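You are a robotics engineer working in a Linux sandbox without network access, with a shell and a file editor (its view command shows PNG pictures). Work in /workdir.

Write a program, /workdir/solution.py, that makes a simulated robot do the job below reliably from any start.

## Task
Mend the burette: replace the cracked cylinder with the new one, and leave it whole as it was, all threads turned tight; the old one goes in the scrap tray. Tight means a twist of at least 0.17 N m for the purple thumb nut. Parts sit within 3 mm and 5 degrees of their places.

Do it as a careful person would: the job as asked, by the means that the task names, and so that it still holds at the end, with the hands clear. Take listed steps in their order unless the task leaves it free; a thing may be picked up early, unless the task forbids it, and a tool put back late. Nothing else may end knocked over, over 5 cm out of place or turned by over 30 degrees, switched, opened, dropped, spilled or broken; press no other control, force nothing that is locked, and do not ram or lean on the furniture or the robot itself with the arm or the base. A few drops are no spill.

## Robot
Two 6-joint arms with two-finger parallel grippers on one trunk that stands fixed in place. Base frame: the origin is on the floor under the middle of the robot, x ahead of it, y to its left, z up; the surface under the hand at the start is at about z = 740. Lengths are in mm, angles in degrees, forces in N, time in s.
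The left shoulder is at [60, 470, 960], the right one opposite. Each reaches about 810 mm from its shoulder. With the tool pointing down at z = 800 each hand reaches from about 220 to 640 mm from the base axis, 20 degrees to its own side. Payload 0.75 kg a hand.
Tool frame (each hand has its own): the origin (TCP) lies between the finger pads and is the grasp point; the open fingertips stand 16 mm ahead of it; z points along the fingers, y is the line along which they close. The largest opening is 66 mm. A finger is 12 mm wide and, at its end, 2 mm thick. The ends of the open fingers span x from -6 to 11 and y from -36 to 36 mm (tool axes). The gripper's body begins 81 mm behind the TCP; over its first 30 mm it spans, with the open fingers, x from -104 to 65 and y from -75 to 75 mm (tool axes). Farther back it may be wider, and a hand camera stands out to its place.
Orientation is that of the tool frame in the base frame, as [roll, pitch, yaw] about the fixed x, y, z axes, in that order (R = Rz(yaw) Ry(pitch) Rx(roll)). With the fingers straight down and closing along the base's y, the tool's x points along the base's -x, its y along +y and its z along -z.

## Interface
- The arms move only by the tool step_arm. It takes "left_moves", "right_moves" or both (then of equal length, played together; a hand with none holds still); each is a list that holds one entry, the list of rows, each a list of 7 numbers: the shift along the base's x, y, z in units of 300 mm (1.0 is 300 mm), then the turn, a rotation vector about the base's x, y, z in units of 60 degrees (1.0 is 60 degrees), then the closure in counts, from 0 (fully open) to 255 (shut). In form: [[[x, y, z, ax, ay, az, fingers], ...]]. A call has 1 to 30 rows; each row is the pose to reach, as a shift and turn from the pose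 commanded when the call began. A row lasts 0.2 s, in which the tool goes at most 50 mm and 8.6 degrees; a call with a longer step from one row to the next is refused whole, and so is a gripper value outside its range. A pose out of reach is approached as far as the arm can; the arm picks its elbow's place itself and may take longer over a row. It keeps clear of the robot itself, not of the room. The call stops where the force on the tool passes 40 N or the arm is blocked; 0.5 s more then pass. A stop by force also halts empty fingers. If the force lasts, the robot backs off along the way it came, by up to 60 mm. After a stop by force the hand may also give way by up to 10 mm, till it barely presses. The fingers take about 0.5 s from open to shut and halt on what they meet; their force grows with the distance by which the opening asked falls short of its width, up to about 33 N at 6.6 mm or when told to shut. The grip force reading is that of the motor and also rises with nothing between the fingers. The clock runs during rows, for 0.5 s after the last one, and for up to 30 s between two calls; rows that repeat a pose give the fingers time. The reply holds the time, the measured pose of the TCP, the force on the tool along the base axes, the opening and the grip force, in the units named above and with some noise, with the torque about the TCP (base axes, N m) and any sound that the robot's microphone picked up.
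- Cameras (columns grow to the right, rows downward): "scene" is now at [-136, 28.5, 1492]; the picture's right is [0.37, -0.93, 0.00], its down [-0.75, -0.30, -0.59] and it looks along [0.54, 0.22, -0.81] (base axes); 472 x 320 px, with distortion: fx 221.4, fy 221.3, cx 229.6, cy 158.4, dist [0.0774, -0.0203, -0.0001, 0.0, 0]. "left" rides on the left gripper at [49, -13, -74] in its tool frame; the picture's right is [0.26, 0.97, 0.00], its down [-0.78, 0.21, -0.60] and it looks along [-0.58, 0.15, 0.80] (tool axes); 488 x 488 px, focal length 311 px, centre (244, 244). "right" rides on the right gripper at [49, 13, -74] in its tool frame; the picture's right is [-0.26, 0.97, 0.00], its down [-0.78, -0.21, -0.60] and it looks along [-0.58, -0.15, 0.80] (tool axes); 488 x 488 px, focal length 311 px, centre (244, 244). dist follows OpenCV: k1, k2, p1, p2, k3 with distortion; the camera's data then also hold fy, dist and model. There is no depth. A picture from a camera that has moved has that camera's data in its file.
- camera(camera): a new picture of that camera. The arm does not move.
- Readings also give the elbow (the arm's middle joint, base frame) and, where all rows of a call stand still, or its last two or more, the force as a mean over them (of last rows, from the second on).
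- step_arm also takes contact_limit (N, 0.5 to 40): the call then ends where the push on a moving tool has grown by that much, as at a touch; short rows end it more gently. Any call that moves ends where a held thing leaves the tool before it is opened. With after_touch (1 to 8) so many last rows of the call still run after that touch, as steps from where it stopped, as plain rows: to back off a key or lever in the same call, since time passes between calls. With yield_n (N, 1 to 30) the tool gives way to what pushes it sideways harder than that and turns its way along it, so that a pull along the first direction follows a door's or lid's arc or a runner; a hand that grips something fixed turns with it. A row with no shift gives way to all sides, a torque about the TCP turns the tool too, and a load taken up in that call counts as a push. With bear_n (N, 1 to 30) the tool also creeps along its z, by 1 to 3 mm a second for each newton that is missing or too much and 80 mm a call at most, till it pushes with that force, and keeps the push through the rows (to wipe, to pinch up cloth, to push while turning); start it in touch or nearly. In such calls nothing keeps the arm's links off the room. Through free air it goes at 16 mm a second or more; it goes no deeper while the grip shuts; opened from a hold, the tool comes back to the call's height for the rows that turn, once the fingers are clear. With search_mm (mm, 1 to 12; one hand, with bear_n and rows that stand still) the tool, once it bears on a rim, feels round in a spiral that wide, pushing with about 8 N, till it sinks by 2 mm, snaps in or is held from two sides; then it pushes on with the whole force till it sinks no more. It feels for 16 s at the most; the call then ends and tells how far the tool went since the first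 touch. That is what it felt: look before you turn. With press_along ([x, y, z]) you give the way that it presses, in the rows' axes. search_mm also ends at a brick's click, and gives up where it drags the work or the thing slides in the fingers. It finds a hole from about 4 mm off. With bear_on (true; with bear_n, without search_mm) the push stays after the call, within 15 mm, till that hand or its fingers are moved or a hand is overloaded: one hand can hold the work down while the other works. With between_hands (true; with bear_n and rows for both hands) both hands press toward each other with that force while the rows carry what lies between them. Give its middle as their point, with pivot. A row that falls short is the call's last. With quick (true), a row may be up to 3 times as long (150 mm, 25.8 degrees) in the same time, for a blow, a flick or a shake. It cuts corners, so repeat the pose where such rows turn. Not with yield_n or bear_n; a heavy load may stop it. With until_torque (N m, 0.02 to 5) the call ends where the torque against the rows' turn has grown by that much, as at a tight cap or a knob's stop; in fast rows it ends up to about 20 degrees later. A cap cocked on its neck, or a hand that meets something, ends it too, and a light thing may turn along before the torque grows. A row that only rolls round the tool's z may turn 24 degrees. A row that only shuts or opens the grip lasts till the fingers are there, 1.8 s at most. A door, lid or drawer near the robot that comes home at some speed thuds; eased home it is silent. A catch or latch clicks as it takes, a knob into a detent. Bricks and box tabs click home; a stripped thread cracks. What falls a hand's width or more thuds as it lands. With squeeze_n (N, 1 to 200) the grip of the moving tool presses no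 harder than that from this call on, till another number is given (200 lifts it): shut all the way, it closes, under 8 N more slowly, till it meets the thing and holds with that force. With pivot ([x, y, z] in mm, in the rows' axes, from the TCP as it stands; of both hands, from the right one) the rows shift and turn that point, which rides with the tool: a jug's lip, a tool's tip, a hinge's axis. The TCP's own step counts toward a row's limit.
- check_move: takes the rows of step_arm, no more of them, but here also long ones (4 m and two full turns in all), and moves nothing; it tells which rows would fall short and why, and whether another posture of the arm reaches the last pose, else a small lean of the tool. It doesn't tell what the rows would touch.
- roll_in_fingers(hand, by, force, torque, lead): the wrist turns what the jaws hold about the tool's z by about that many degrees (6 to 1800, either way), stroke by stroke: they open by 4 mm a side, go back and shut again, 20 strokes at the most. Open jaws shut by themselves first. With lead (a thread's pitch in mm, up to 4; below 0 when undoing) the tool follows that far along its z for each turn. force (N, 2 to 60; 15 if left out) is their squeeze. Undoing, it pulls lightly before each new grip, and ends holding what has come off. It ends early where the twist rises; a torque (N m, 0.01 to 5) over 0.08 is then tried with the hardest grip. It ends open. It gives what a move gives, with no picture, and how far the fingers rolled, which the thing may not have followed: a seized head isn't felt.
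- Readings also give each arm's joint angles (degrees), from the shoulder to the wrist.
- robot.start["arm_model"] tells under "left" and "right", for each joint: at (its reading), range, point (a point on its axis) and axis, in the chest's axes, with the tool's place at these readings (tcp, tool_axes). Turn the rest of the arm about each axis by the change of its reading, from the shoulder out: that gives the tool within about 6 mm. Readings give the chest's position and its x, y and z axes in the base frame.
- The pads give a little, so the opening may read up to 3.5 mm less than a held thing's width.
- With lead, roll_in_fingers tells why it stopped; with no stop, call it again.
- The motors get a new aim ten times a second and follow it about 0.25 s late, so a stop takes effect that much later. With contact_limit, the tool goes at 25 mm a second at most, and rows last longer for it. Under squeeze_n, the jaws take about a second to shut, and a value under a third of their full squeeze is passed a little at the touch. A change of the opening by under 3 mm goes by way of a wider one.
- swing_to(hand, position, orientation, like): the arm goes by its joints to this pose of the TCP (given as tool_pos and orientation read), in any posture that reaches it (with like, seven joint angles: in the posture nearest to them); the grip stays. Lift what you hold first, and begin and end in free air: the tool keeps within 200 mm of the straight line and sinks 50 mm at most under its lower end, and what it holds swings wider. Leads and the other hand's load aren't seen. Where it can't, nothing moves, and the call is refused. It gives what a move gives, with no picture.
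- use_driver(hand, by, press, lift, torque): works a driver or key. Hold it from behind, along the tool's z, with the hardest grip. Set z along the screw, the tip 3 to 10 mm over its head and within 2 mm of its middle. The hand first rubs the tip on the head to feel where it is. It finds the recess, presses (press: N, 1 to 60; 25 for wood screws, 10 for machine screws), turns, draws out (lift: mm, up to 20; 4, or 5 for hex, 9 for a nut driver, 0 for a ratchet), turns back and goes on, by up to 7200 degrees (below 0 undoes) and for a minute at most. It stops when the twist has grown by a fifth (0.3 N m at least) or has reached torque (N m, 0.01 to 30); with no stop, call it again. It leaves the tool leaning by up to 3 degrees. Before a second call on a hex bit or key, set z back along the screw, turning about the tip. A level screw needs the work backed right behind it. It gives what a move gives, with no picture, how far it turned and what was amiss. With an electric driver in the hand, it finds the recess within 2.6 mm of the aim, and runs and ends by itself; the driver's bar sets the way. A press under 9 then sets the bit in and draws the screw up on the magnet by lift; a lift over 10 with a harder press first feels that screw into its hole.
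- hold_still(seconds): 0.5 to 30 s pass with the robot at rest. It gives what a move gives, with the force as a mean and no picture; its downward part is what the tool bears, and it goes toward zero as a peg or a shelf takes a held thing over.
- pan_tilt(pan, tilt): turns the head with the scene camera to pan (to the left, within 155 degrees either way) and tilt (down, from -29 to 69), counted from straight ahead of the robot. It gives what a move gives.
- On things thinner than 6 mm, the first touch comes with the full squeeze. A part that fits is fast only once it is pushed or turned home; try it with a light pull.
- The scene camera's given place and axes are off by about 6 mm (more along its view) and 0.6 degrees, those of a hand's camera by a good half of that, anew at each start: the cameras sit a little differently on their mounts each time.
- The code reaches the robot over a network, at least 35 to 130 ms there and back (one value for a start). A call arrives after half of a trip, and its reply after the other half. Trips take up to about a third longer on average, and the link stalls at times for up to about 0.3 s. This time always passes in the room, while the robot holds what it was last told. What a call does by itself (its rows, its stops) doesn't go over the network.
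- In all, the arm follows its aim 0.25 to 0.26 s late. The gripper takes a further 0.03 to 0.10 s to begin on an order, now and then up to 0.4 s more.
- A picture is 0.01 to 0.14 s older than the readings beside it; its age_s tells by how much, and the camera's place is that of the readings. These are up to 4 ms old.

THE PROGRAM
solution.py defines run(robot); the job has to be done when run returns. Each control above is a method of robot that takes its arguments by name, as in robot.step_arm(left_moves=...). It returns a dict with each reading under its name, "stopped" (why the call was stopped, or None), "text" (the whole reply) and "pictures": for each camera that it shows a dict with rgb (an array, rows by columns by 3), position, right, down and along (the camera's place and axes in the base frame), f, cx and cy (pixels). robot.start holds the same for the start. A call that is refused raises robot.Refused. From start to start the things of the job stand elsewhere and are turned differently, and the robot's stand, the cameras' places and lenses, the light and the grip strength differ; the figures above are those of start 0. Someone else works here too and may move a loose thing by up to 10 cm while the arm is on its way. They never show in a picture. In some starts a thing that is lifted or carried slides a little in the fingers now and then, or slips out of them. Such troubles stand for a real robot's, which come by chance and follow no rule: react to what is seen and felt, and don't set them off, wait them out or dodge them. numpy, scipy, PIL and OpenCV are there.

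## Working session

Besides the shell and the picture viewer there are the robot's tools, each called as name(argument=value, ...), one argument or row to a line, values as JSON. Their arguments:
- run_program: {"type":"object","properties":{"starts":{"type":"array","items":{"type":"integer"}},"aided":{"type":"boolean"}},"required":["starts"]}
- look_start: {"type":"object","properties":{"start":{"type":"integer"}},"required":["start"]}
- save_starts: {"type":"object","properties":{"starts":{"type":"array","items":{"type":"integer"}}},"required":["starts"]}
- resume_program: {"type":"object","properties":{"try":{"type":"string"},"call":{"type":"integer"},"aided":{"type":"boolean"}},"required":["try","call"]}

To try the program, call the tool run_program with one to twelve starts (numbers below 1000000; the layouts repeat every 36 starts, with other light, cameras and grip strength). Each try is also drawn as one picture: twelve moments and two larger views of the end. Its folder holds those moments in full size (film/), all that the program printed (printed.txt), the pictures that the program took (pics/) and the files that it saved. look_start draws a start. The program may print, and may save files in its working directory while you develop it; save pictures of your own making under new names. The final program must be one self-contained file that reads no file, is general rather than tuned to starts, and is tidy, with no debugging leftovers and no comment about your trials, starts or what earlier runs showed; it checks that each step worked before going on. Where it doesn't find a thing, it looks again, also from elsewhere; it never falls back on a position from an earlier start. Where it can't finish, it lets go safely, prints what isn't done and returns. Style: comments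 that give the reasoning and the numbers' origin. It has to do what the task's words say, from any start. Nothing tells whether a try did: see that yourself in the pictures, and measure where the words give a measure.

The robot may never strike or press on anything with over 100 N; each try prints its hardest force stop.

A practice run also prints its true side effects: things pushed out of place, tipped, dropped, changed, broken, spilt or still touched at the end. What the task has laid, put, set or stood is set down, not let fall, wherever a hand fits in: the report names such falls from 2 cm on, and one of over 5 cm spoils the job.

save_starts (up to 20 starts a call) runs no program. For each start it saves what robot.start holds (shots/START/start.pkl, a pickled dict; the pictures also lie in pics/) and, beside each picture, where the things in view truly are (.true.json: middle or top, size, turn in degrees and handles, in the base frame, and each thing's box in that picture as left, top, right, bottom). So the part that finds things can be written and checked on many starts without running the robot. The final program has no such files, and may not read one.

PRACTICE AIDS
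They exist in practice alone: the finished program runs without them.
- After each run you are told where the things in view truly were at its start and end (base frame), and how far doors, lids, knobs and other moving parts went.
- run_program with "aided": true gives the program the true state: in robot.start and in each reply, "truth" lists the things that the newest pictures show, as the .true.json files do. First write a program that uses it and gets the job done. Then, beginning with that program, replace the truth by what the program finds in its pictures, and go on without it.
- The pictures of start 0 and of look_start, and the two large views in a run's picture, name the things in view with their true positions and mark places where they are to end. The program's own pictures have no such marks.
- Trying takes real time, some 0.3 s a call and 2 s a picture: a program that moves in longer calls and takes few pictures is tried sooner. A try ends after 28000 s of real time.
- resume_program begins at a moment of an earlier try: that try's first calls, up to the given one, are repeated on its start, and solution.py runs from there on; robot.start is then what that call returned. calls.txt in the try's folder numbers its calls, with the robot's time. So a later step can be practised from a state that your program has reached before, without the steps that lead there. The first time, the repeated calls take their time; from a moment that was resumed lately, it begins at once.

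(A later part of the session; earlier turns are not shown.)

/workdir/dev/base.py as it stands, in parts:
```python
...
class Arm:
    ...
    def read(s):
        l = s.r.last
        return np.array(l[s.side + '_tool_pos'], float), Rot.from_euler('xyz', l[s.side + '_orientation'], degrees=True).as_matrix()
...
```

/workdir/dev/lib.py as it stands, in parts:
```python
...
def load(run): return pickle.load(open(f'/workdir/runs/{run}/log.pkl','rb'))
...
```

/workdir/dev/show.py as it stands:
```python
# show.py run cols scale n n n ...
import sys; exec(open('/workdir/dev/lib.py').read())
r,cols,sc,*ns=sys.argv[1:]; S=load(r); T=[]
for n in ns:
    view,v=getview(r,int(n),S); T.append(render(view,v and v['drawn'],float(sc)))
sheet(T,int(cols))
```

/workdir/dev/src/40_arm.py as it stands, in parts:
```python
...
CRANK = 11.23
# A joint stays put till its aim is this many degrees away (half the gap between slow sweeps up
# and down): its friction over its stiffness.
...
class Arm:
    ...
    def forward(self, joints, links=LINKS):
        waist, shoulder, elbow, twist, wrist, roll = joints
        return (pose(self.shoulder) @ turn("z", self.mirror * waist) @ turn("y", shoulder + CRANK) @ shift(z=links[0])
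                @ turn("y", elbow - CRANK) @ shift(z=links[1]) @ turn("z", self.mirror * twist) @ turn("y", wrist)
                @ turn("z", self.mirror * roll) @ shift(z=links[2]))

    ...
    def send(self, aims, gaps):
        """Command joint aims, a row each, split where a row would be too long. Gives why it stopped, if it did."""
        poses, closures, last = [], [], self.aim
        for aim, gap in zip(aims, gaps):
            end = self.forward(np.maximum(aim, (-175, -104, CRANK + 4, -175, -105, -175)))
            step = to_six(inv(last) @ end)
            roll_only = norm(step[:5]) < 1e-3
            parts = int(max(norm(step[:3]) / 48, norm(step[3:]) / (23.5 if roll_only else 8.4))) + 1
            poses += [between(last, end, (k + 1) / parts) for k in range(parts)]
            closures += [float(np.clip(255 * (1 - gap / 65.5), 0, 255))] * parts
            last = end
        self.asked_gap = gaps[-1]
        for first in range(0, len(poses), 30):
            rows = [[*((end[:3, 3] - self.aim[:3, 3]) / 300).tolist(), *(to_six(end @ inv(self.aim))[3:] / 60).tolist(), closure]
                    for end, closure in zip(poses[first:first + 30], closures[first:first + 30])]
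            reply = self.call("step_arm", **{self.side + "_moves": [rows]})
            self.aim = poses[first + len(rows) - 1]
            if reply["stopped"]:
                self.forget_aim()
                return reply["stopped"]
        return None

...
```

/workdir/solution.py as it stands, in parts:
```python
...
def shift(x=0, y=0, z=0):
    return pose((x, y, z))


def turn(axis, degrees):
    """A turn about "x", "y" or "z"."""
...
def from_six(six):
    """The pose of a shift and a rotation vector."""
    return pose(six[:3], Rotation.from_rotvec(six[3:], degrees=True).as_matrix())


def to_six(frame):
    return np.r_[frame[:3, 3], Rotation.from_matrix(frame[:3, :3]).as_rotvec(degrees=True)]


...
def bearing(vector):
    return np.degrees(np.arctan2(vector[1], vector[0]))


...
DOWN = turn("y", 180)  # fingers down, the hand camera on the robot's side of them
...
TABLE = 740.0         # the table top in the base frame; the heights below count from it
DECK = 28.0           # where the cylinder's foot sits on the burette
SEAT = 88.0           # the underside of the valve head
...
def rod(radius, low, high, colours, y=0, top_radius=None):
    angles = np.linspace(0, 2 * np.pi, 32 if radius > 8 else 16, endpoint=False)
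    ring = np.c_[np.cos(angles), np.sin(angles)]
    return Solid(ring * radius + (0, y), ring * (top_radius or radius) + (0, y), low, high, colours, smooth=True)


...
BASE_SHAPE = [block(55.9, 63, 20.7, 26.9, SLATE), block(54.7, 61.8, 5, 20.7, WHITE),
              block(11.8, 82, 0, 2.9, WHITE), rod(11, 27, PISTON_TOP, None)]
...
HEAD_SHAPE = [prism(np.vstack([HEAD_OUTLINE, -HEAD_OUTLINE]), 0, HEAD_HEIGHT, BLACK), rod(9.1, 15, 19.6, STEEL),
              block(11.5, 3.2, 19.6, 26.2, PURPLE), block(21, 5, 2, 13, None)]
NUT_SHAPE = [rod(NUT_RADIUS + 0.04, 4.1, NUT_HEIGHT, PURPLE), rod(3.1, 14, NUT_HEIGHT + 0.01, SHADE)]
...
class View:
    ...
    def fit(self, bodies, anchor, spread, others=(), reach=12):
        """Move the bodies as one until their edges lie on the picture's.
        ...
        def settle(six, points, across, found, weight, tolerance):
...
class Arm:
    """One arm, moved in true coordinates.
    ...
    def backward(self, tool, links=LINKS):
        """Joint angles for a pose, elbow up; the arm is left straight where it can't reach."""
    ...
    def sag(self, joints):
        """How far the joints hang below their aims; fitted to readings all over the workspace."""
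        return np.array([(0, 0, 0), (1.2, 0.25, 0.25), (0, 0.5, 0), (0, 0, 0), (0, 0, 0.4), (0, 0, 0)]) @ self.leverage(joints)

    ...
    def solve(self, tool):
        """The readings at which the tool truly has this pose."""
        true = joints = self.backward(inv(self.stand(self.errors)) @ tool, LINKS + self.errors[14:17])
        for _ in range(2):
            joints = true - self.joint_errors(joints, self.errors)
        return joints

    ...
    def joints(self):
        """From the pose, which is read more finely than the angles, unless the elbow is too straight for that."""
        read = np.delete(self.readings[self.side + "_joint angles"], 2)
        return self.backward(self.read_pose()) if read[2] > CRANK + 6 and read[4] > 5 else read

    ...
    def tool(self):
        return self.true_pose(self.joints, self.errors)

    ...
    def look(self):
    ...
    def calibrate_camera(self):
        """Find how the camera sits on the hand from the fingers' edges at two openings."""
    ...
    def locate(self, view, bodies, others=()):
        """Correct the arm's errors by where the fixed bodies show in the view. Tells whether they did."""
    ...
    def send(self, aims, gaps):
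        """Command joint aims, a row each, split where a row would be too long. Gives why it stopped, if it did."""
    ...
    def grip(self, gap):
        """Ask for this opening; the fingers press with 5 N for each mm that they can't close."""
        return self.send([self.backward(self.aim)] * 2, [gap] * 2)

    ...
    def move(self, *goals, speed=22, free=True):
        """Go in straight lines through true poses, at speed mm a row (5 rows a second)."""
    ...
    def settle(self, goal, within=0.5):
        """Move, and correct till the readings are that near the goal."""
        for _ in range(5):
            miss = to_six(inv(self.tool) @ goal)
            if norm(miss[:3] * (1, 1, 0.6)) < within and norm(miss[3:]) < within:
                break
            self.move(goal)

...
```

```bash
cd /workdir && cat runs/009_start0/dbg.txt | cut -c1-330
```

```text
1 4s follow right [ 300.5 -328.8 1040.1] err [0.5 1.2 0.1] [ 0.13  0.25 -0.25  0.05  0.09  0.02] F [-0.1, 0.8, 3.3] gap 66.0 
2 7s follow left [358.1 320.1 939.2] err [-1.9  0.1 -0.8] [ 0.08  0.    0.17  0.1   0.24 -0.06] F [-1.7, 0.8, -2.2] gap 66.0 
6 10s mount left [-1.64  0.57 -0.65  0.17  0.53 -0.12] 0.95 [ 49.23 -13.94 -74.62]
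7 13s follow left [419.9 171.3 960.5] err [-0.1  1.3  0.5] [-0.02 -0.17  0.16 -0.22  0.05  0.32] F [-8.6, 6.9, -4.8] gap 66.0 
8 13s locate left pic 3 [-3.78  4.49  2.07 -3.57 -0.16  1.43] share 0.94 365 sd [0.34 0.23 0.25 0.08 0.15 0.09]
9 17s follow left [436.15 195.21 909.4 ] err [ 1.15 -0.77 -0.6 ] [-0.12  0.22 -0.24  0.29 -0.1  -0.3 ] F [7.2, -4.1, 1.8] gap 66.0 
10 17s locate left pic 4 [-0.45 -0.42 -0.49 -0.18  0.13 -0.04] share 0.88 466 sd [0.12 0.09 0.13 0.05 0.05 0.05]
11 22s follow left [435.54 145.05 911.23] err [0.54 1.03 1.23] [-0.06 -0.19  0.09 -0.18 -0.01 -0.19] F [-3.5, 2.9, -1.2] gap 66.0 
12 22s locate left pic 5 [-1.23  0.04  0.05  0.04  0.27 -0.01] share 0.92 485 sd [0.09 0.09 0.13 0.05 0.05 0.05]
13 26s follow left [449.91 212.77 881.07] err [-0.09 -1.23 -3.93] [ 0.12  0.65 -0.31  0.03  0.05  0.18] F [0.7, 0.2, -2.5] gap 66.0 
14 27s follow left [450.34 214.8  883.85] err [ 0.34  0.8  -1.15] [-0.09  0.02  0.21 -0.03 -0.28 -0.09] F [3.8, -1.4, -0.7] gap 66.0 
15 29s follow left [450.19 212.58 885.56] err [ 0.19 -1.42  0.56] [ 0.16  0.05 -0.2  -0.07  0.02  0.26] F [8.9, -7.3, 1.0] gap 66.0 
16 30s follow left [450.02 213.19 884.77] err [ 0.02 -0.81 -0.23] [ 0.05  0.03 -0.01  0.07 -0.13  0.01] F [4.2, -4.1, 0.2] gap 66.0 
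17 32s follow left [449.62 215.18 885.03] err [-0.38  1.18  0.03] [-0.09 -0.07  0.12 -0.    0.11 -0.12] F [4.8, -3.8, 0.2] gap 66.0 
18 32s locate left pic 6 [-0.4  -0.37 -0.4  -0.03  0.06 -0.03] share 0.82 329 sd [0.11 0.08 0.12 0.04 0.07 0.05]
18 32s nut [  0.05  44.1  102.82   0.37   0.36  -0.  ] 0.97 110 tool [ -0.77  45.54 144.64   0.06   0.08  -0.05] 66.0 [0.19, 0.21, 0.01] [([450.0, 214.0, 850.0], -90.0, 0), ([450.0, 126.0, 850.0], -90.0, 0)]
20 35s follow left [447.63 215.75 861.03] err [-2.37  1.75 -0.97] [ 0.01 -0.15  0.47 -0.08  0.15  0.04] F [-5.1, 2.9, -2.5] gap 42.1 
21 36s follow left [448.4  213.98 860.41] err [-1.6  -0.02 -1.59] [ 0.02  0.    0.33  0.23 -0.16  0.03] F [-3.4, 2.3, -3.9] gap 42.1 
22 38s follow left [451.12 213.13 862.08] err [ 1.12 -0.87  0.08] [-0.03  0.02 -0.05  0.12 -0.33 -0.06] F [4.8, -3.5, -1.1] gap 42.1 
23 39s follow left [450.08 214.09 862.11] err [0.08 0.09 0.11] [-0.02  0.03 -0.07  0.02  0.09 -0.03] F [-2.4, 2.2, -1.2] gap 42.1 
24 39s locate left pic 7 [-0.2  -0.2   0.21  0.01  0.05  0.02] share 0.73 281 sd [0.08 0.07 0.11 0.04 0.06 0.05]
24 39s nut [  0.08  44.04 102.74   0.39   0.51   0.  ] 0.93 120 tool [ -0.11  44.28 122.31   0.02   0.01   0.02] 42.1 [-0.07, 0.07, 0.04] [([450.0, 214.0, 850.0], -90.0, 0), ([450.0, 126.0, 850.0], -90.0, 0)]
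26 41s locate left pic 8 [-0.09 -0.01  0.01  0.01  0.04  0.  ] share 0.73 307 sd [0.07 0.06 0.1  0.03 0.05 0.05]
26 41s nut [ -0.02  44.14 102.81   0.31   0.67   0.  ] 0.86 78 tool [ -0.06  43.99 122.45  -0.07  -0.02   0.03] 24.2 [0.09, -0.09, 0.02] [([450.0, 214.0, 850.0], -90.0, 0), ([450.0, 126.0, 850.0], -90.0, 0)]
27 108s REPLY roll_in_fingers None {'fingers rolled': -122.0, 'strokes': 4}
27 108s  F [-5.1, 2.1, -1.3] [33.7, 30.8, 0.0, 84.7, -2.4, 67.5, 174.1]
28 108s locate left pic 9 [-1.02  0.43 -0.44  0.03  0.13  0.06] share 0.61 307 sd [0.05 0.06 0.08 0.04 0.05 0.05]
28 108s nut [ -0.11  44.38 102.77   0.16  -0.51  -0.  ] 0.95 133 tool [ -1.12  44.86 119.93   1.3    0.18 141.46] 66.0 [-0.09, -0.29, -0.01] [([450.0, 214.0, 851.0], 31.0, 0), ([450.0, 126.0, 850.0], -90.0, 0)]
29 162s REPLY roll_in_fingers the grip shut on nothing {'fingers rolled': -1.0, 'strokes': 1}
29 162s  F [0.7, -0.8, 1.9] [32.7, 31.9, 0.0, 82.9, -0.6, 68.8, 175.1]
30 162s locate left pic 10 [-0.31  0.59 -0.27  0.08  0.09 -0.03] share 0.77 383 sd [0.05 0.06 0.08 0.04 0.05 0.05]
30 162s nut [  0.01  44.47 102.55  -0.74  -0.51  -0.  ] 0.89 96 tool [  3.65  44.71 118.83   2.71   2.28 144.13] 27.8 [0.19, 0.17, 0.08] [([450.0, 214.0, 851.0], 34.0, 0), ([450.0, 126.0, 850.0], -90.0, 0)]
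31 165s REPLY roll_in_fingers the jaws are shut, and hold nothing {'fingers rolled': 0.0, 'strokes': 0}
31 165s  F [-4.6, 0.2, -1.3] [32.9, 31.9, 0.0, 82.9, -0.9, 68.8, 175.8]
32 165s locate left pic 11 [-0.21  0.43 -0.1   0.11  0.03 -0.04] share 0.76 379 sd [0.05 0.06 0.08 0.04 0.04 0.04]
32 165s nut [  0.15  44.53 102.63  -0.66  -0.45  -0.01] 0.85 92 tool [  3.93  44.58 118.92   2.63   1.87 144.48] 27.3 [0.23, -0.3, 0.14] [([450.0, 214.0, 851.0], 36.0, 0), ([450.0, 126.0, 850.0], -90.0, 0)]
33 167s REPLY roll_in_fingers the jaws are shut, and hold nothing {'fingers rolled': 0.0, 'strokes': 0}
33 167s  F [-11.6, 6.4, -5.5] [32.9, 32.0, 0.0, 82.7, -0.9, 69.0, 175.7]
34 167s locate left pic 12 [-0.24  0.29 -0.07  0.1   0.04 -0.02] share 0.80 400 sd [0.05 0.06 0.08 0.04 0.04 0.04]
34 167s nut [  0.2   44.56 102.64  -0.73  -0.46  -0.01] 0.87 95 tool [  4.08  44.6  118.88   2.8    1.87 144.46] 27.3 [0.0, -0.47, 0.2] [([450.0, 214.0, 851.0], 36.0, 0), ([450.0, 126.0, 850.0], -90.0, 0)]
35 169s REPLY roll_in_fingers the jaws are shut, and hold nothing {'fingers rolled': 0.0, 'strokes': 0}
35 169s  F [-4.9, 0.9, -2.5] [32.9, 32.0, 0.0, 82.7, -1.0, 69.0, 175.7]
36 169s locate left pic 13 [-0.08  0.26 -0.08  0.08  0.09  0.02] share 0.76 396 sd [0.04 0.05 0.08 0.04 0.04 0.04]
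36 169s nut [  0.22  44.57 102.58  -0.81  -0.35  -0.01] 0.86 94 tool [  4.25  44.56 118.84   2.84   1.89 144.35] 27.3 [0.04, -0.42, 0.19] [([450.0, 214.0, 851.0], 36.0, 0), ([450.0, 126.0, 850.0], -90.0, 0)]
37 172s REPLY roll_in_fingers the jaws are shut, and hold nothing {'fingers rolled': 0.0, 'strokes': 0}
37 172s  F [0.5, -2.6, 1.3] [32.9, 32.0, 0.0, 82.7, -1.1, 69.1, 175.7]
38 172s locate left pic 14 [-0.04  0.15 -0.05  0.08  0.1   0.05] share 0.77 399 sd [0.04 0.05 0.08 0.03 0.04 0.04]
38 172s nut [  0.25  44.56 102.57  -0.98  -0.42  -0.01] 0.88 96 tool [  4.36  44.57 118.81   2.84   1.78 144.26] 27.3 [0.18, 0.02, 0.2] [([450.0, 214.0, 851.0], 37.0, 0), ([450.0, 126.0, 850.0], -90.0, 0)]
39 174s REPLY roll_in_fingers the jaws are shut, and hold nothing {'fingers rolled': 0.0, 'strokes': 0}
39 174s  F [7.4, -8.7, 2.5] [33.0, 32.0, 0.0, 82.6, -1.2, 68.7, 175.8]
40 174s locate left pic 15 [0.04 0.05 0.01 0.12 0.09 0.07] share 0.84 450 sd [0.04 0.05 0.07 0.03 0.03 0.04]
40 174s nut [  0.18  44.55 102.53  -0.78  -0.11  -0.01] 0.92 98 tool [  5.62  43.86 118.73   2.47   1.8  144.28] 27.0 [0.32, 0.17, 0.14] [([450.0, 214.0, 851.0], 44.0, 0), ([450.0, 126.0, 850.0], -90.0, 0)]
41 176s REPLY roll_in_fingers the jaws are shut, and hold nothing {'fingers rolled': 0.0, 'strokes': 0}
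41 176s  F [0.8, -4.3, 0.2] [33.0, 32.0, 0.0, 82.6, -1.2, 68.6, 175.8]
42 176s locate left pic 16 [ 0.04  0.05 -0.01  0.11  0.09  0.03] share 0.85 454 sd [0.04 0.05 0.07 0.03 0.03 0.04]
42 176s nut [  0.02  44.61 102.33  -0.75  -0.    -0.01] 0.89 94 tool [  5.72  43.8  118.75   2.38   1.87 144.39] 27.0 [0.36, -0.13, 0.1] [([450.0, 214.0, 851.0], 44.0, 0), ([450.0, 126.0, 850.0], -90.0, 0)]
42 176s real 224.13 cpu 3.11 pics 16
```

```bash
cd /workdir && python3 dev/show.py 009_start0 3 1 3 4 7 8 9 10 && cat runs/009_start0/calls.txt | sed -n 24,32p | cut -c1-400
```

```text
24 39.5 s camera
25 40.9 s step_arm
26 41.0 s camera
27 107.6 s roll_in_fingers
28 107.7 s camera
29 162.1 s roll_in_fingers
30 162.3 s camera
31 164.6 s roll_in_fingers
32 164.7 s camera
```

View /workdir/dev/m.png

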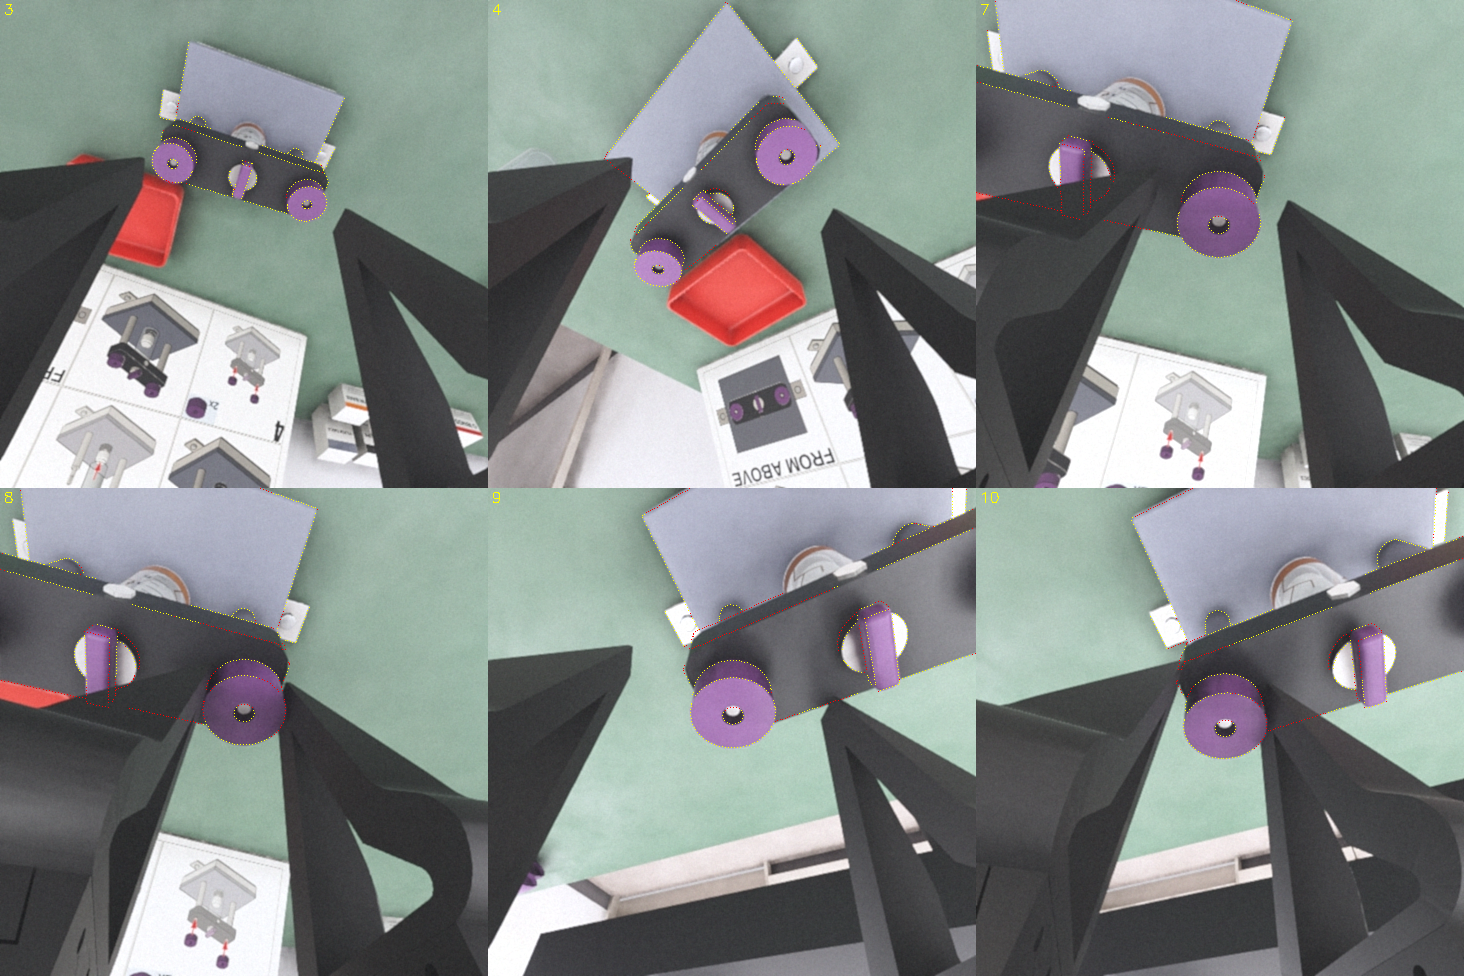

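```bash
cd /workdir && cat > dev/hook.py <<'EOF'

# ---- dev hooks
import pickle, time as _time, glob as _glob, os as _os
np.set_printoptions(precision=2, suppress=True, linewidth=250)
_S = dict(log=[], views=[], t=0, n=0, truth=[], echo=False, pics=[], known={})
def note(*a):
    a = [round(float(x), 2) if isinstance(x, (float, np.floating)) else x for x in a]
    if _S['echo']: print(len(_S['log']), *a); return
    if _S.get('mute'): return
    with open('dbg.txt', 'a') as f: print(len(_S['log']), '%.0fs' % _S['t'], *a, file=f)
def keep_view(arm, view):
    view.number = _S['n']
    _S['views'].append(dict(n=_S['n'], call=len(_S['log']), side=arm.side, gap=arm.gap, mount=arm.mount, joints=arm.joints, guess=view.camera, view=view, truth=_S['truth']))
    for old in _S['views'][:-12]: _freeze(old)
def _freeze(old):
    if old['view'] is not None:
        old.update({k: getattr(old['view'], k, None) for k in ('camera', 'drawn', 'located')}); old['view'] = None
def truth(name):
    return [(t['centre'], t['yaw'], t['tilt']) for t in _S['truth'] if name in t['name'] and 'centre' in t]
class ReplayEnd(BaseException): pass
class Logged:
    def __init__(s, robot, replay=None):
        s.r = robot; s.old = None
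        s.Refused = robot.Refused if robot else type('Refused', (Exception,), {})
        if replay:
            s.old = pickle.load(open(f'/workdir/runs/{replay[0]}/log.pkl', 'rb')); s.upto = replay[1]; s.start = s.old['start']
        else: s.start = robot.start
        _S['start'] = s.start
    def __getattr__(s, n):
        def g(**k):
            i = len(_S['log'])
            if s.old and i < s.upto:
                if i >= len(s.old['log']): raise ReplayEnd('end of log')
                n0, k0, o = s.old['log'][i]
                if n0 != n or set(k0) != set(k): raise ReplayEnd(f'replay diverged at {i}: {n0} {n}')
                o = {**o, 'pictures': {c: {**p, 'rgb': cv2.imdecode(s.old['pics'][_S['n'] + j], 1)} for j, (c, p) in enumerate(o['pictures'].items())}}
            else:
                if s.r is None: raise ReplayEnd('end')
                o = getattr(s.r, n)(**k)
            _S['t'] = o.get('time', _S['t']); _S['truth'] = o.get('truth', []); _S['n'] += len(o.get('pictures', {}))
            if s.r: _S['pics'] += [cv2.imencode('.png', np.asarray(p['rgb']), [cv2.IMWRITE_PNG_COMPRESSION, 1])[1] for p in o.get('pictures', {}).values()]
            _S['log'].append((n, k, {**o, 'text': '', 'pictures': {c: {**p, 'rgb': None} for c, p in o.get('pictures', {}).items()}}))
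            odd = {a: b for a, b in o.items() if a not in s.start and 'joints allow' not in a and a not in ('taken', 'truth', 'stops so far') and 'mean force' not in a}
            if odd or o['stopped']: note('REPLY', n, o['stopped'], odd)
            return o
        return g
_run = run
def run(robot):
    t = _time.time()
    try: _run(Logged(robot, globals().get('REPLAY')))
    finally:
        note('real', _time.time() - t, 'cpu', _time.process_time(), 'pics', _S['n'])
        for old in _S['views']: _freeze(old)
        pickle.dump(_S, open('log.pkl', 'wb'))
EOF
cat > dev/e6.py <<'EOF'
def stroke(self, roll, gap, lift):
    start = self.joints
    goal = self.solve(shift(z=lift) @ self.tool)
    strained = goal - self.sag(goal) + self.slack * np.clip((goal - start) / 0.04, -1, 1)
    return self.send([self.backward(self.aim), strained, np.r_[strained[:5], roll]], [gap] * 3)
def back(self, roll, gap):
    rest = self.joints - self.sag(self.joints)
    return self.send([rest, rest, np.r_[rest[:5], roll]], [self.asked_gap, gap, gap])

def run(robot):
    readings = dict(robot.start)
    L, R = Arm(robot, readings, 'left'), Arm(robot, readings, 'right')
    c = [t for t in robot.start['truth'] if t['name'] == 'valve head'][0]['centre']
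    B = shift(c[0], c[1], TABLE)
    R.move(shift(300, -330, 1040) @ DOWN)
    L.move(B @ shift(-90, 150, 200) @ DOWN)
    L.calibrate_camera()
    nuts = [(NUT_SHAPE, B @ shift(0, y, SEAT + 15)) for y in (44, -44)]
    bodies = [(BASE_SHAPE, B), (HEAD_SHAPE, B @ shift(z=SEAT))]
    tube = [([rod(15, 0, 60, None)], B @ shift(z=DECK))]
    for yaw, z in ((0, 220), (-60, 170), (60, 170)):
        L.move(B @ turn('z', yaw) @ shift(-30, 0, z) @ DOWN); L.locate(L.look(), bodies + nuts, tube)
    def at(z, yaw=0, y=44): return B @ shift(0, y, z) @ turn('z', yaw) @ DOWN
    def state(tag):
        note(tag, 'tool', to_six(inv(B) @ L.tool @ DOWN)[:3], 'tilt', L.tool[:2, 2] * 57.3, 'q6', L.joints[5], L.backward(L.aim)[5], 'gap', L.gap, readings['left_grasp_force'], readings['left_wrist_force'], readings['left_ft_torque'])
    def see():
        v = L.look(); L.locate(v, bodies[:1], bodies[1:] + tube + nuts)
        six, _, share, n = v.fit(nuts[:1], nuts[0][1], np.diag(np.array([.3, .3, 5, 1, 1, .01]) ** 2), bodies, 25)
        nuts[0] = (NUT_SHAPE, nuts[0][1] @ from_six(six))
        note('nut', to_six(inv(B) @ nuts[0][1]), share, n, truth('nut'))
    L.settle(at(145)); see()
    L.grip(36)
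    L.settle(at(123)); see()
    for k in range(16):
        back(L, -150, 34); state('back')
        goal = at(nuts[0][1][2, 3] - TABLE + 20, bearing(-L.tool[:, 0]))
        L.settle(goal, 0.8)
        z = L.tool[2, 3]
        stroke(L, 150, 17 if k == 0 else 21, 5); state('stroke'); see()
        if L.tool[2, 3] - z > 3: break
    L.move(shift(z=20) @ L.tool); state('up'); L.look()
EOF
cat dev/src/*.py dev/e6.py dev/hook.py > solution.py
```

```text
(no output)
```

run_program(
  starts=[0],
  aided=true,
)

```text
start 0: the program crashed; ended at 215 s after 122 calls; force stops 0; side effects: none; picture: runs/010_start0/film.png
truly, at the start (base frame, mm): new cylinder middle [361.0, 49.0, 770.0], turned -40.0 degrees; valve head middle [450.0, 170.0, 841.0], turned -90.0 degrees; purple thumb nut middle [450.0, 214.0, 850.0], turned -90.0 degrees; purple thumb nut middle [450.0, 126.0, 850.0], turned -90.0 degrees; cracked cylinder middle [450.0, 170.0, 798.0], turned -90.0 degrees; scrap top [570.0, 68.0, 744.0], turned 89.0 degrees; scrap tray middle [570.0, 68.0, 754.0], turned 89.0 degrees
truly, at the end (base frame, mm): new cylinder middle [361.0, 49.0, 770.0], turned -40.0 degrees; valve head middle [450.0, 170.0, 841.0], turned -90.0 degrees; purple thumb nut middle [450.0, 214.0, 850.0], turned -168.0 degrees; purple thumb nut middle [450.0, 126.0, 850.0], turned -90.0 degrees; cracked cylinder middle [450.0, 170.0, 798.0], turned -90.0 degrees; scrap top [570.0, 68.0, 744.0], turned 89.0 degrees; scrap tray middle [570.0, 68.0, 754.0], turned 89.0 degrees; burette leaflet middle [767.0, 116.0, 873.0], turned -98.0 degrees
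Traceback (most recent call last):
  File "solution.py", line 678, in run
    try: _run(Logged(robot, globals().get('REPLAY')))
         ~~~~^^^^^^^^^^^^^^^^^^^^^^^^^^^^^^^^^^^^^^^^
  File "solution.py", line 628, in run
    L.move(shift(z=20) @ L.tool); state('up'); L.look()
    ~~~~~~^^^^^^^^^^^^^^^^^^^^^^
  File "solution.py", line 578, in move
    self.follow(path, free)
    ~~~~~~~~~~~^^^^^^^^^^^^
  File "solution.py", line 556, in follow
    raise Trouble(f"the {self.side} arm was stopped: {stopped}")
<run_path>.Trouble: the left arm was stopped: stopped in row 4 (left hand): the held thing left the tool; the commanded pose is now the measured one
```

```bash
cd /workdir && cat runs/010_start0/dbg.txt | grep -v follow | cut -c1-230
```

```text
6 10s mount left [-1.64  0.57 -0.64  0.17  0.53 -0.12] 0.95 [ 49.23 -13.94 -74.61]
8 13s locate left pic 3 [-3.77  4.33  1.97 -3.61 -0.22  1.46] share 0.95 367 sd [0.34 0.23 0.25 0.08 0.15 0.09]
10 17s locate left pic 4 [ 0.   -0.5  -0.27 -0.09  0.22 -0.05] share 0.89 474 sd [0.12 0.1  0.13 0.05 0.05 0.05]
12 22s locate left pic 5 [-0.7   0.05 -0.31  0.16  0.34  0.04] share 0.92 489 sd [0.09 0.09 0.13 0.05 0.05 0.05]
18 31s locate left pic 6 [-0.54 -0.04 -0.3  -0.04 -0.02 -0.01] share 0.94 85 sd [0.27 0.28 0.25 0.11 0.12 0.1 ]
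18 31s nut [  0.2   43.91 103.25   0.36   0.64   0.  ] 0.99 112 [([450.0, 214.0, 850.0], -90.0, 0), ([450.0, 126.0, 850.0], -90.0, 0)]
25 40s locate left pic 7 [-0.48 -0.43 -0.19  0.01 -0.03 -0.07] share 0.91 129 sd [0.23 0.22 0.2  0.1  0.13 0.07]
25 40s nut [  0.34  44.01 102.64   0.19   0.85   0.  ] 0.85 113 [([450.0, 214.0, 850.0], -90.0, 0), ([450.0, 126.0, 850.0], -90.0, 0)]
26 43s REPLY step_arm None {'left hand out of reach, approached as far as the arm can': 'row 9 (row 9: joint 6 at its end (1 is at the shoulder); short by 2.0 mm and 12.0 degrees)'}
26 43s back tool [ -1.52  46.14 123.76] tilt [-0.44  0.4 ] q6 175.16 -150.0 gap 34.1 0.1 [-7.0, 3.1, -1.5] [0.07, -0.07, -0.07]
32 57s stroke tool [ -0.59  44.17 123.42] tilt [-0.2   0.13] q6 145.36 150.0 gap 23.1 32.1 [-3.8, 2.5, -25.2] [-0.17, -0.25, 0.2]
33 57s locate left pic 8 [ 0.05  0.35 -0.1  -0.04 -0.02 -0.1 ] share 0.98 89 sd [0.27 0.28 0.36 0.13 0.12 0.09]
33 57s nut [ -0.14  44.34 102.84  -0.75  -0.8    0.01] 0.94 82 [([450.0, 214.0, 850.0], -111.0, 0), ([450.0, 126.0, 850.0], -90.0, 0)]
34 59s REPLY step_arm None {'left hand out of reach, approached as far as the arm can': 'row 4 (row 4: joint 6 at its end (1 is at the shoulder); short by 1.0 mm and 7.0 degrees)'}
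34 59s back tool [  0.02  45.13 123.84] tilt [-0.3   0.05] q6 175.11 -150.0 gap 34.3 0.0 [1.1, -1.8, -0.9] [0.08, 0.06, -0.01]
40 71s stroke tool [  0.43  43.13 124.7 ] tilt [-0.23 -0.19] q6 148.37 150.0 gap 23.9 13.9 [-2.0, 1.0, -13.1] [-0.08, -0.31, 0.06]
41 71s locate left pic 9 [ 0.24  0.1  -0.14 -0.01 -0.   -0.07] share 0.98 89 sd [0.29 0.31 0.43 0.14 0.13 0.1 ]
41 71s nut [ -0.17  44.53 102.37  -0.82  -0.92   0.01] 0.94 84 [([450.0, 214.0, 850.0], -133.0, 0), ([450.0, 126.0, 850.0], -90.0, 0)]
42 73s REPLY step_arm None {'left hand out of reach, approached as far as the arm can': 'row 4 (row 4: joint 6 at its end (1 is at the shoulder); short by 2.0 mm and 11.0 degrees)'}
42 73s back tool [  0.66  44.27 125.09] tilt [-0.34 -0.33] q6 175.39 -150.0 gap 33.8 0.1 [-2.1, 1.6, -2.0] [-0.16, -0.23, -0.02]
48 86s stroke tool [ -0.84  45.71 125.44] tilt [-0.7   0.34] q6 148.36 150.0 gap 23.9 13.3 [-3.1, 2.6, -14.3] [0.0, -0.24, 0.1]
49 86s locate left pic 10 [ 0.09  0.09 -0.28 -0.   -0.02 -0.08] share 0.97 85 sd [0.29 0.34 0.47 0.15 0.13 0.1 ]
49 86s nut [ -0.25  44.53 102.11  -0.68  -0.7    0.01] 0.95 89 [([450.0, 214.0, 850.0], -139.0, 0), ([450.0, 126.0, 850.0], -90.0, 0)]
50 88s REPLY step_arm None {'left hand out of reach, approached as far as the arm can': 'row 4 (row 4: joint 6 at its end (1 is at the shoulder); short by 2.0 mm and 11.0 degrees)'}
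50 88s back tool [ -0.11  45.85 125.46] tilt [-0.79 -0.13] q6 175.42 -150.0 gap 34.6 0.0 [1.4, -2.5, 0.5] [0.01, -0.09, -0.03]
56 100s stroke tool [ -1.24  47.35 122.36] tilt [-0.76  0.3 ] q6 148.11 150.0 gap 23.9 12.7 [-2.2, 1.1, -7.9] [-0.14, -0.13, 0.09]
57 100s locate left pic 11 [ 0.11 -0.13  0.11 -0.    0.02  0.01] share 0.98 87 sd [0.28 0.36 0.47 0.16 0.14 0.1 ]
57 100s nut [ -0.29  44.77 101.87  -0.7   -0.66   0.01] 0.95 90 [([450.0, 214.0, 850.0], -142.0, 0), ([450.0, 126.0, 850.0], -90.0, 0)]
58 102s REPLY step_arm None {'left hand out of reach, approached as far as the arm can': 'row 4 (row 4: joint 6 at its end (1 is at the shoulder); short by 1.0 mm and 11.0 degrees)'}
58 102s back tool [ -0.62  48.68 123.32] tilt [-1.01  0.08] q6 175.2 -150.0 gap 33.8 0.1 [-4.4, 2.8, -2.3] [-0.07, -0.25, -0.05]
64 114s stroke tool [  0.41  43.53 122.47] tilt [-0.18 -0.07] q6 148.68 150.0 gap 23.9 14.3 [3.1, -3.7, -13.6] [-0.07, -0.34, 0.22]
65 114s locate left pic 12 [-0.1  -0.04 -0.27  0.01 -0.01 -0.08] share 0.99 91 sd [0.29 0.37 0.48 0.17 0.14 0.1 ]
65 114s nut [ -0.35  44.77 101.61  -0.74  -0.84   0.01] 0.95 86 [([450.0, 214.0, 850.0], -162.0, 0), ([450.0, 126.0, 850.0], -90.0, 0)]
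66 115s REPLY step_arm None {'left hand out of reach, approached as far as the arm can': 'row 4 (row 4: joint 6 at its end (1 is at the shoulder); short by 2.0 mm and 11.0 degrees)'}
66 115s back tool [  0.9   44.44 122.78] tilt [-0.39 -0.41] q6 175.2 -150.0 gap 33.8 0.1 [2.3, -2.0, -1.5] [0.06, -0.08, -0.05]
72 128s stroke tool [ -0.84  45.8  122.69] tilt [-0.74 -0.01] q6 148.21 150.0 gap 24.2 14.8 [-1.2, 0.9, -6.2] [0.02, -0.21, 0.18]
73 128s locate left pic 13 [ 0.09  0.19  0.03 -0.02  0.03 -0.06] share 1.00 91 sd [0.29 0.39 0.49 0.17 0.15 0.11]
73 128s nut [ -0.3   44.73 101.91  -0.8   -0.74   0.01] 0.92 86 [([450.0, 214.0, 850.0], -163.0, 0), ([450.0, 126.0, 850.0], -90.0, 0)]
74 130s REPLY step_arm None {'left hand out of reach, approached as far as the arm can': 'row 4 (row 4: joint 6 at its end (1 is at the shoulder); short by 1.0 mm and 11.0 degrees)'}
74 130s back tool [ -0.85  46.44 123.16] tilt [-1.04 -0.26] q6 175.11 -150.0 gap 34.1 0.1 [-1.6, 1.1, -2.6] [-0.06, -0.18, -0.02]
80 142s stroke tool [  0.05  44.75 123.61] tilt [-0.45  0.04] q6 148.63 150.0 gap 24.2 15.3 [4.3, -4.0, -6.2] [0.21, 0.09, 0.21]
81 142s locate left pic 14 [-0.04 -0.11 -0.12  0.    0.01 -0.05] share 0.99 90 sd [0.3  0.4  0.5  0.18 0.15 0.11]
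81 142s nut [ -0.25  44.76 101.77  -0.61  -0.59   0.01] 0.96 87 [([450.0, 214.0, 850.0], -164.0, 0), ([450.0, 126.0, 850.0], -90.0, 0)]
82 144s REPLY step_arm None {'left hand out of reach, approached as far as the arm can': 'row 4 (row 4: joint 6 at its end (1 is at the shoulder); short by 2.0 mm and 11.0 degrees)'}
82 144s back tool [  0.73  46.68 123.91] tilt [-0.6   0.01] q6 175.45 -150.0 gap 33.8 0.1 [-5.2, 3.0, -2.2] [-0.04, -0.01, 0.02]
88 156s stroke tool [ -1.33  47.24 122.69] tilt [-1.13  0.5 ] q6 148.77 150.0 gap 24.2 14.8 [-2.6, 1.7, -9.4] [0.02, -0.29, 0.18]
89 156s locate left pic 15 [-0.03 -0.04  0.02 -0.    0.02 -0.05] share 0.99 89 sd [0.29 0.42 0.5  0.19 0.15 0.11]
89 156s nut [ -0.3   44.72 101.69  -0.44  -0.78   0.01] 0.95 89 [([450.0, 214.0, 850.0], -164.0, 0), ([450.0, 126.0, 850.0], -90.0, 0)]
90 158s REPLY step_arm None {'left hand out of reach, approached as far as the arm can': 'row 4 (row 4: joint 6 at its end (1 is at the shoulder); short by 2.0 mm and 11.0 degrees)'}
90 158s back tool [  0.07  48.31 123.21] tilt [-1.23  0.02] q6 175.13 -150.0 gap 33.8 0.0 [2.4, -2.8, -0.8] [0.01, -0.05, -0.04]
96 170s stroke tool [ -0.26  44.92 125.23] tilt [-0.61  0.1 ] q6 148.95 150.0 gap 24.2 14.8 [1.6, -1.7, -10.1] [0.01, -0.23, 0.22]
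97 170s locate left pic 16 [-0.03 -0.05 -0.02 -0.01  0.01 -0.04] share 0.99 89 sd [0.31 0.44 0.51 0.19 0.16 0.11]
97 170s nut [ -0.31  44.74 101.74  -0.66  -1.06   0.01] 0.97 88 [([450.0, 214.0, 850.0], -165.0, 0), ([450.0, 126.0, 850.0], -90.0, 0)]
98 172s REPLY step_arm None {'left hand out of reach, approached as far as the arm can': 'row 4 (row 4: joint 6 at its end (1 is at the shoulder); short by 1.0 mm and 11.0 degrees)'}
98 172s back tool [ -0.7   46.06 125.65] tilt [-1.12 -0.17] q6 175.0 -150.0 gap 33.8 0.0 [-4.4, 2.2, -1.6] [0.14, 0.07, -0.07]
104 184s stroke tool [ -1.28  46.96 123.53] tilt [-0.87  0.43] q6 149.02 150.0 gap 24.2 14.4 [3.3, -1.8, -8.1] [0.17, 0.07, 0.24]
105 184s locate left pic 17 [-0.25  0.14 -0.04 -0.02 -0.   -0.06] share 0.98 87 sd [0.31 0.45 0.52 0.2  0.16 0.11]
105 184s nut [ -0.25  44.89 101.62  -0.59  -0.75   0.01] 0.95 89 [([450.0, 214.0, 850.0], -165.0, 0), ([450.0, 126.0, 850.0], -90.0, 0)]
106 186s REPLY step_arm None {'left hand out of reach, approached as far as the arm can': 'row 4 (row 4: joint 6 at its end (1 is at the shoulder); short by 1.0 mm and 11.0 degrees)'}
106 186s back tool [  0.44  47.92 124.16] tilt [-1.05  0.06] q6 174.92 -150.0 gap 33.8 0.1 [0.8, -0.9, -0.3] [0.11, 0.1, -0.01]
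112 199s stroke tool [ -0.56  45.72 124.32] tilt [-0.72  0.27] q6 148.15 150.0 gap 23.9 12.4 [-3.0, 1.8, -11.2] [0.0, -0.15, 0.14]
113 199s locate left pic 18 [ 0.24  0.03  0.34 -0.03  0.04  0.05] share 0.99 88 sd [0.32 0.47 0.53 0.21 0.16 0.11]
113 199s nut [ -0.25  44.87 101.78  -0.43  -0.72   0.01] 0.95 88 [([450.0, 214.0, 850.0], -166.0, 0), ([450.0, 126.0, 850.0], -90.0, 0)]
114 201s REPLY step_arm None {'left hand out of reach, approached as far as the arm can': 'row 4 (row 4: joint 6 at its end (1 is at the shoulder); short by 2.0 mm and 11.0 degrees)'}
114 201s back tool [ -0.05  47.81 125.19] tilt [-1.07  0.09] q6 175.35 -150.0 gap 33.8 0.2 [-2.2, 1.0, -1.1] [0.06, -0.03, -0.05]
120 213s stroke tool [  1.59  40.77 126.36] tilt [-0.06 -0.61] q6 147.97 150.0 gap 23.9 12.0 [1.8, -1.3, -11.7] [-0.25, -0.28, 0.07]
121 213s locate left pic 19 [-0.01  0.01  0.05 -0.01  0.   -0.02] share 0.99 91 sd [0.34 0.48 0.55 0.21 0.17 0.11]
121 213s nut [ -0.36  44.82 101.71  -0.39  -0.93   0.01] 0.97 88 [([450.0, 214.0, 850.0], -168.0, 0), ([450.0, 126.0, 850.0], -90.0, 0)]
122 215s REPLY step_arm stopped in row 4 (left hand): the held thing left the tool; the commanded pose is now the measured one {'stopped in row 4 (left hand)': 'the held thing left the tool; the commanded pose is now the measured 
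122 215s real 216.34 cpu 3.92 pics 19
```

```bash
cd /workdir && python3 - <<'EOF'
import re
f='dev/src/40_arm.py'; s=open(f).read()
old=s[s.index("        poses, closures, last = [], [], self.aim"):s.index("        self.asked_gap = gaps[-1]")]
new='''        poses, closures, last = [], [], self.backward(self.aim)
        for aim, gap in zip(aims, gaps):
            aim = np.clip(aim, LOWEST, HIGHEST)
            step = to_six(inv(self.forward(last)) @ self.forward(np.r_[aim[:5], last[5]]))
            roll = abs(aim[5] - last[5])
            parts = int(roll / 23.5 if norm(step) < 1e-4 else max(norm(step[:3]) / 45, (norm(step[3:]) + roll) / 8.4)) + 1
            poses += [self.forward(last + (aim - last) * (k + 1) / parts) for k in range(parts)]
            closures += [float(np.clip(255 * (1 - gap / 65.5), 0, 255))] * parts
            last = aim
'''
s=s.replace(old,new).replace("# A joint stays put","LOWEST, HIGHEST = (-175, -104, CRANK + 4, -174, -105, -174), (175, 71, 175, 174, 127, 174)\n# A joint stays put")
open(f,'w').write(s)
EOF
python3 -c "
import pickle; s=pickle.load(open('/workdir/shots/0/start.pkl','rb')); m=s['arm_model']['left']; print(m.keys() if hasattr(m,'keys') else m)
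for j in m['joints']: print(j)"
cat dev/src/*.py dev/e6.py dev/hook.py > solution.py
```

```text
dict_keys(['at', 'range', 'point', 'axis', 'slides', 'tcp', 'tool_axes'])Traceback (most recent call last):
  File "<string>", line 3, in <module>
    for j in m['joints']: print(j)
             ~^^^^^^^^^^
KeyError: 'joints'
```

```bash
cd /workdir && python3 -c "
import pickle; s=pickle.load(open('/workdir/shots/0/start.pkl','rb')); print(s['arm_model']['left']['range'], s['arm_model']['right']['range'])"; sed -i 's/L.settle(goal, 0.8)/L.settle(goal, 1.8)/' dev/e6.py; cat dev/src/*.py dev/e6.py dev/hook.py > solution.py
```

```text
[[-175.0, 175.0], [-104.0, 70.0], [0.0, 0.0], [2.0, 178.0], [-175.0, 175.0], [-105.0, 126.0], [-175.0, 175.0]] [[-175.0, 175.0], [-104.0, 70.0], [0.0, 0.0], [2.0, 178.0], [-175.0, 175.0], [-105.0, 126.0], [-175.0, 175.0]]
```

run_program(
  starts=[0],
  aided=true,
)

```text
start 0: the program crashed; ended at 60 s after 34 calls; force stops 0; side effects: none; picture: runs/011_start0/film.png
truly, at the start (base frame, mm): new cylinder middle [361.0, 49.0, 770.0], turned -40.0 degrees; valve head middle [450.0, 170.0, 841.0], turned -90.0 degrees; purple thumb nut middle [450.0, 214.0, 850.0], turned -90.0 degrees; purple thumb nut middle [450.0, 126.0, 850.0], turned -90.0 degrees; cracked cylinder middle [450.0, 170.0, 798.0], turned -90.0 degrees; scrap top [570.0, 68.0, 744.0], turned 89.0 degrees; scrap tray middle [570.0, 68.0, 754.0], turned 89.0 degrees
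truly, at the end (base frame, mm): new cylinder middle [361.0, 49.0, 770.0], turned -40.0 degrees; valve head middle [450.0, 170.0, 842.0], turned -90.0 degrees; purple thumb nut middle [450.0, 214.0, 852.0], turned 130.0 degrees; purple thumb nut middle [450.0, 126.0, 850.0], turned -90.0 degrees; cracked cylinder middle [450.0, 170.0, 798.0], turned -90.0 degrees; scrap top [570.0, 68.0, 744.0], turned 89.0 degrees; scrap tray middle [570.0, 68.0, 754.0], turned 89.0 degrees; burette leaflet middle [767.0, 116.0, 873.0], turned -98.0 degrees
Traceback (most recent call last):
  File "solution.py", line 679, in run
    try: _run(Logged(robot, globals().get('REPLAY')))
         ~~~~^^^^^^^^^^^^^^^^^^^^^^^^^^^^^^^^^^^^^^^^
  File "solution.py", line 629, in run
    L.move(shift(z=20) @ L.tool); state('up'); L.look()
    ~~~~~~^^^^^^^^^^^^^^^^^^^^^^
  File "solution.py", line 579, in move
    self.follow(path, free)
    ~~~~~~~~~~~^^^^^^^^^^^^
  File "solution.py", line 557, in follow
    raise Trouble(f"the {self.side} arm was stopped: {stopped}")
<run_path>.Trouble: the left arm was stopped: stopped in row 4 (left hand): the held thing left the tool; the commanded pose is now the measured one
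```

```bash
cd /workdir && cat runs/011_start0/dbg.txt | grep -v "follow\|locate" | cut -c1-170 | sed 's/, (\[450.0, 126.*//'
```

```text
6 10s mount left [-1.64  0.57 -0.64  0.17  0.53 -0.12] 0.95 [ 49.23 -13.94 -74.61]
18 32s nut [  0.12  44.02 102.96   0.28   0.47   0.  ] 0.99 113 [([450.0, 214.0, 850.0], -90.0, 0)
23 38s nut [  0.22  44.02 102.66   0.31   0.72   0.  ] 0.86 114 [([450.0, 214.0, 850.0], -90.0, 0)
24 41s back tool [  0.78  44.49 126.78] tilt [-0.35  0.41] q6 -149.19 -150.0 gap 34.1 0.1 [-5.3, 4.2, -0.6] [-0.09, -0.01, 0.0]
28 49s stroke tool [ -0.14  42.98 126.49] tilt [-0.26  0.38] q6 149.54 150.0 gap 23.9 32.2 [-7.7, 4.7, -21.0] [0.01, 0.06, -0.02]
29 49s nut [ -0.32  44.37 104.33  -0.7   -0.97   0.  ] 0.96 86 [([450.0, 214.0, 851.0], -151.0, 0)
30 53s back tool [ -0.76  43.45 127.16] tilt [-0.59  0.45] q6 -149.3 -150.0 gap 33.8 0.0 [-10.1, 6.7, -1.0] [-0.21, -0.16, 0.03]
32 58s stroke tool [ -0.81  45.64 127.07] tilt [-0.67  0.85] q6 149.83 150.0 gap 24.2 14.8 [-1.5, 1.8, -8.8] [-0.12, -0.22, -0.07]
33 58s nut [ -0.35  44.58 104.18  -0.75  -0.82   0.  ] 0.99 93 [([450.0, 214.0, 852.0], 142.0, 0)
34 60s REPLY step_arm stopped in row 4 (left hand): the held thing left the tool; the commanded pose is now the measured one {'stopped in row 4 (left hand)': 'the held th
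34 60s real 67.42 cpu 2.03 pics 9
```

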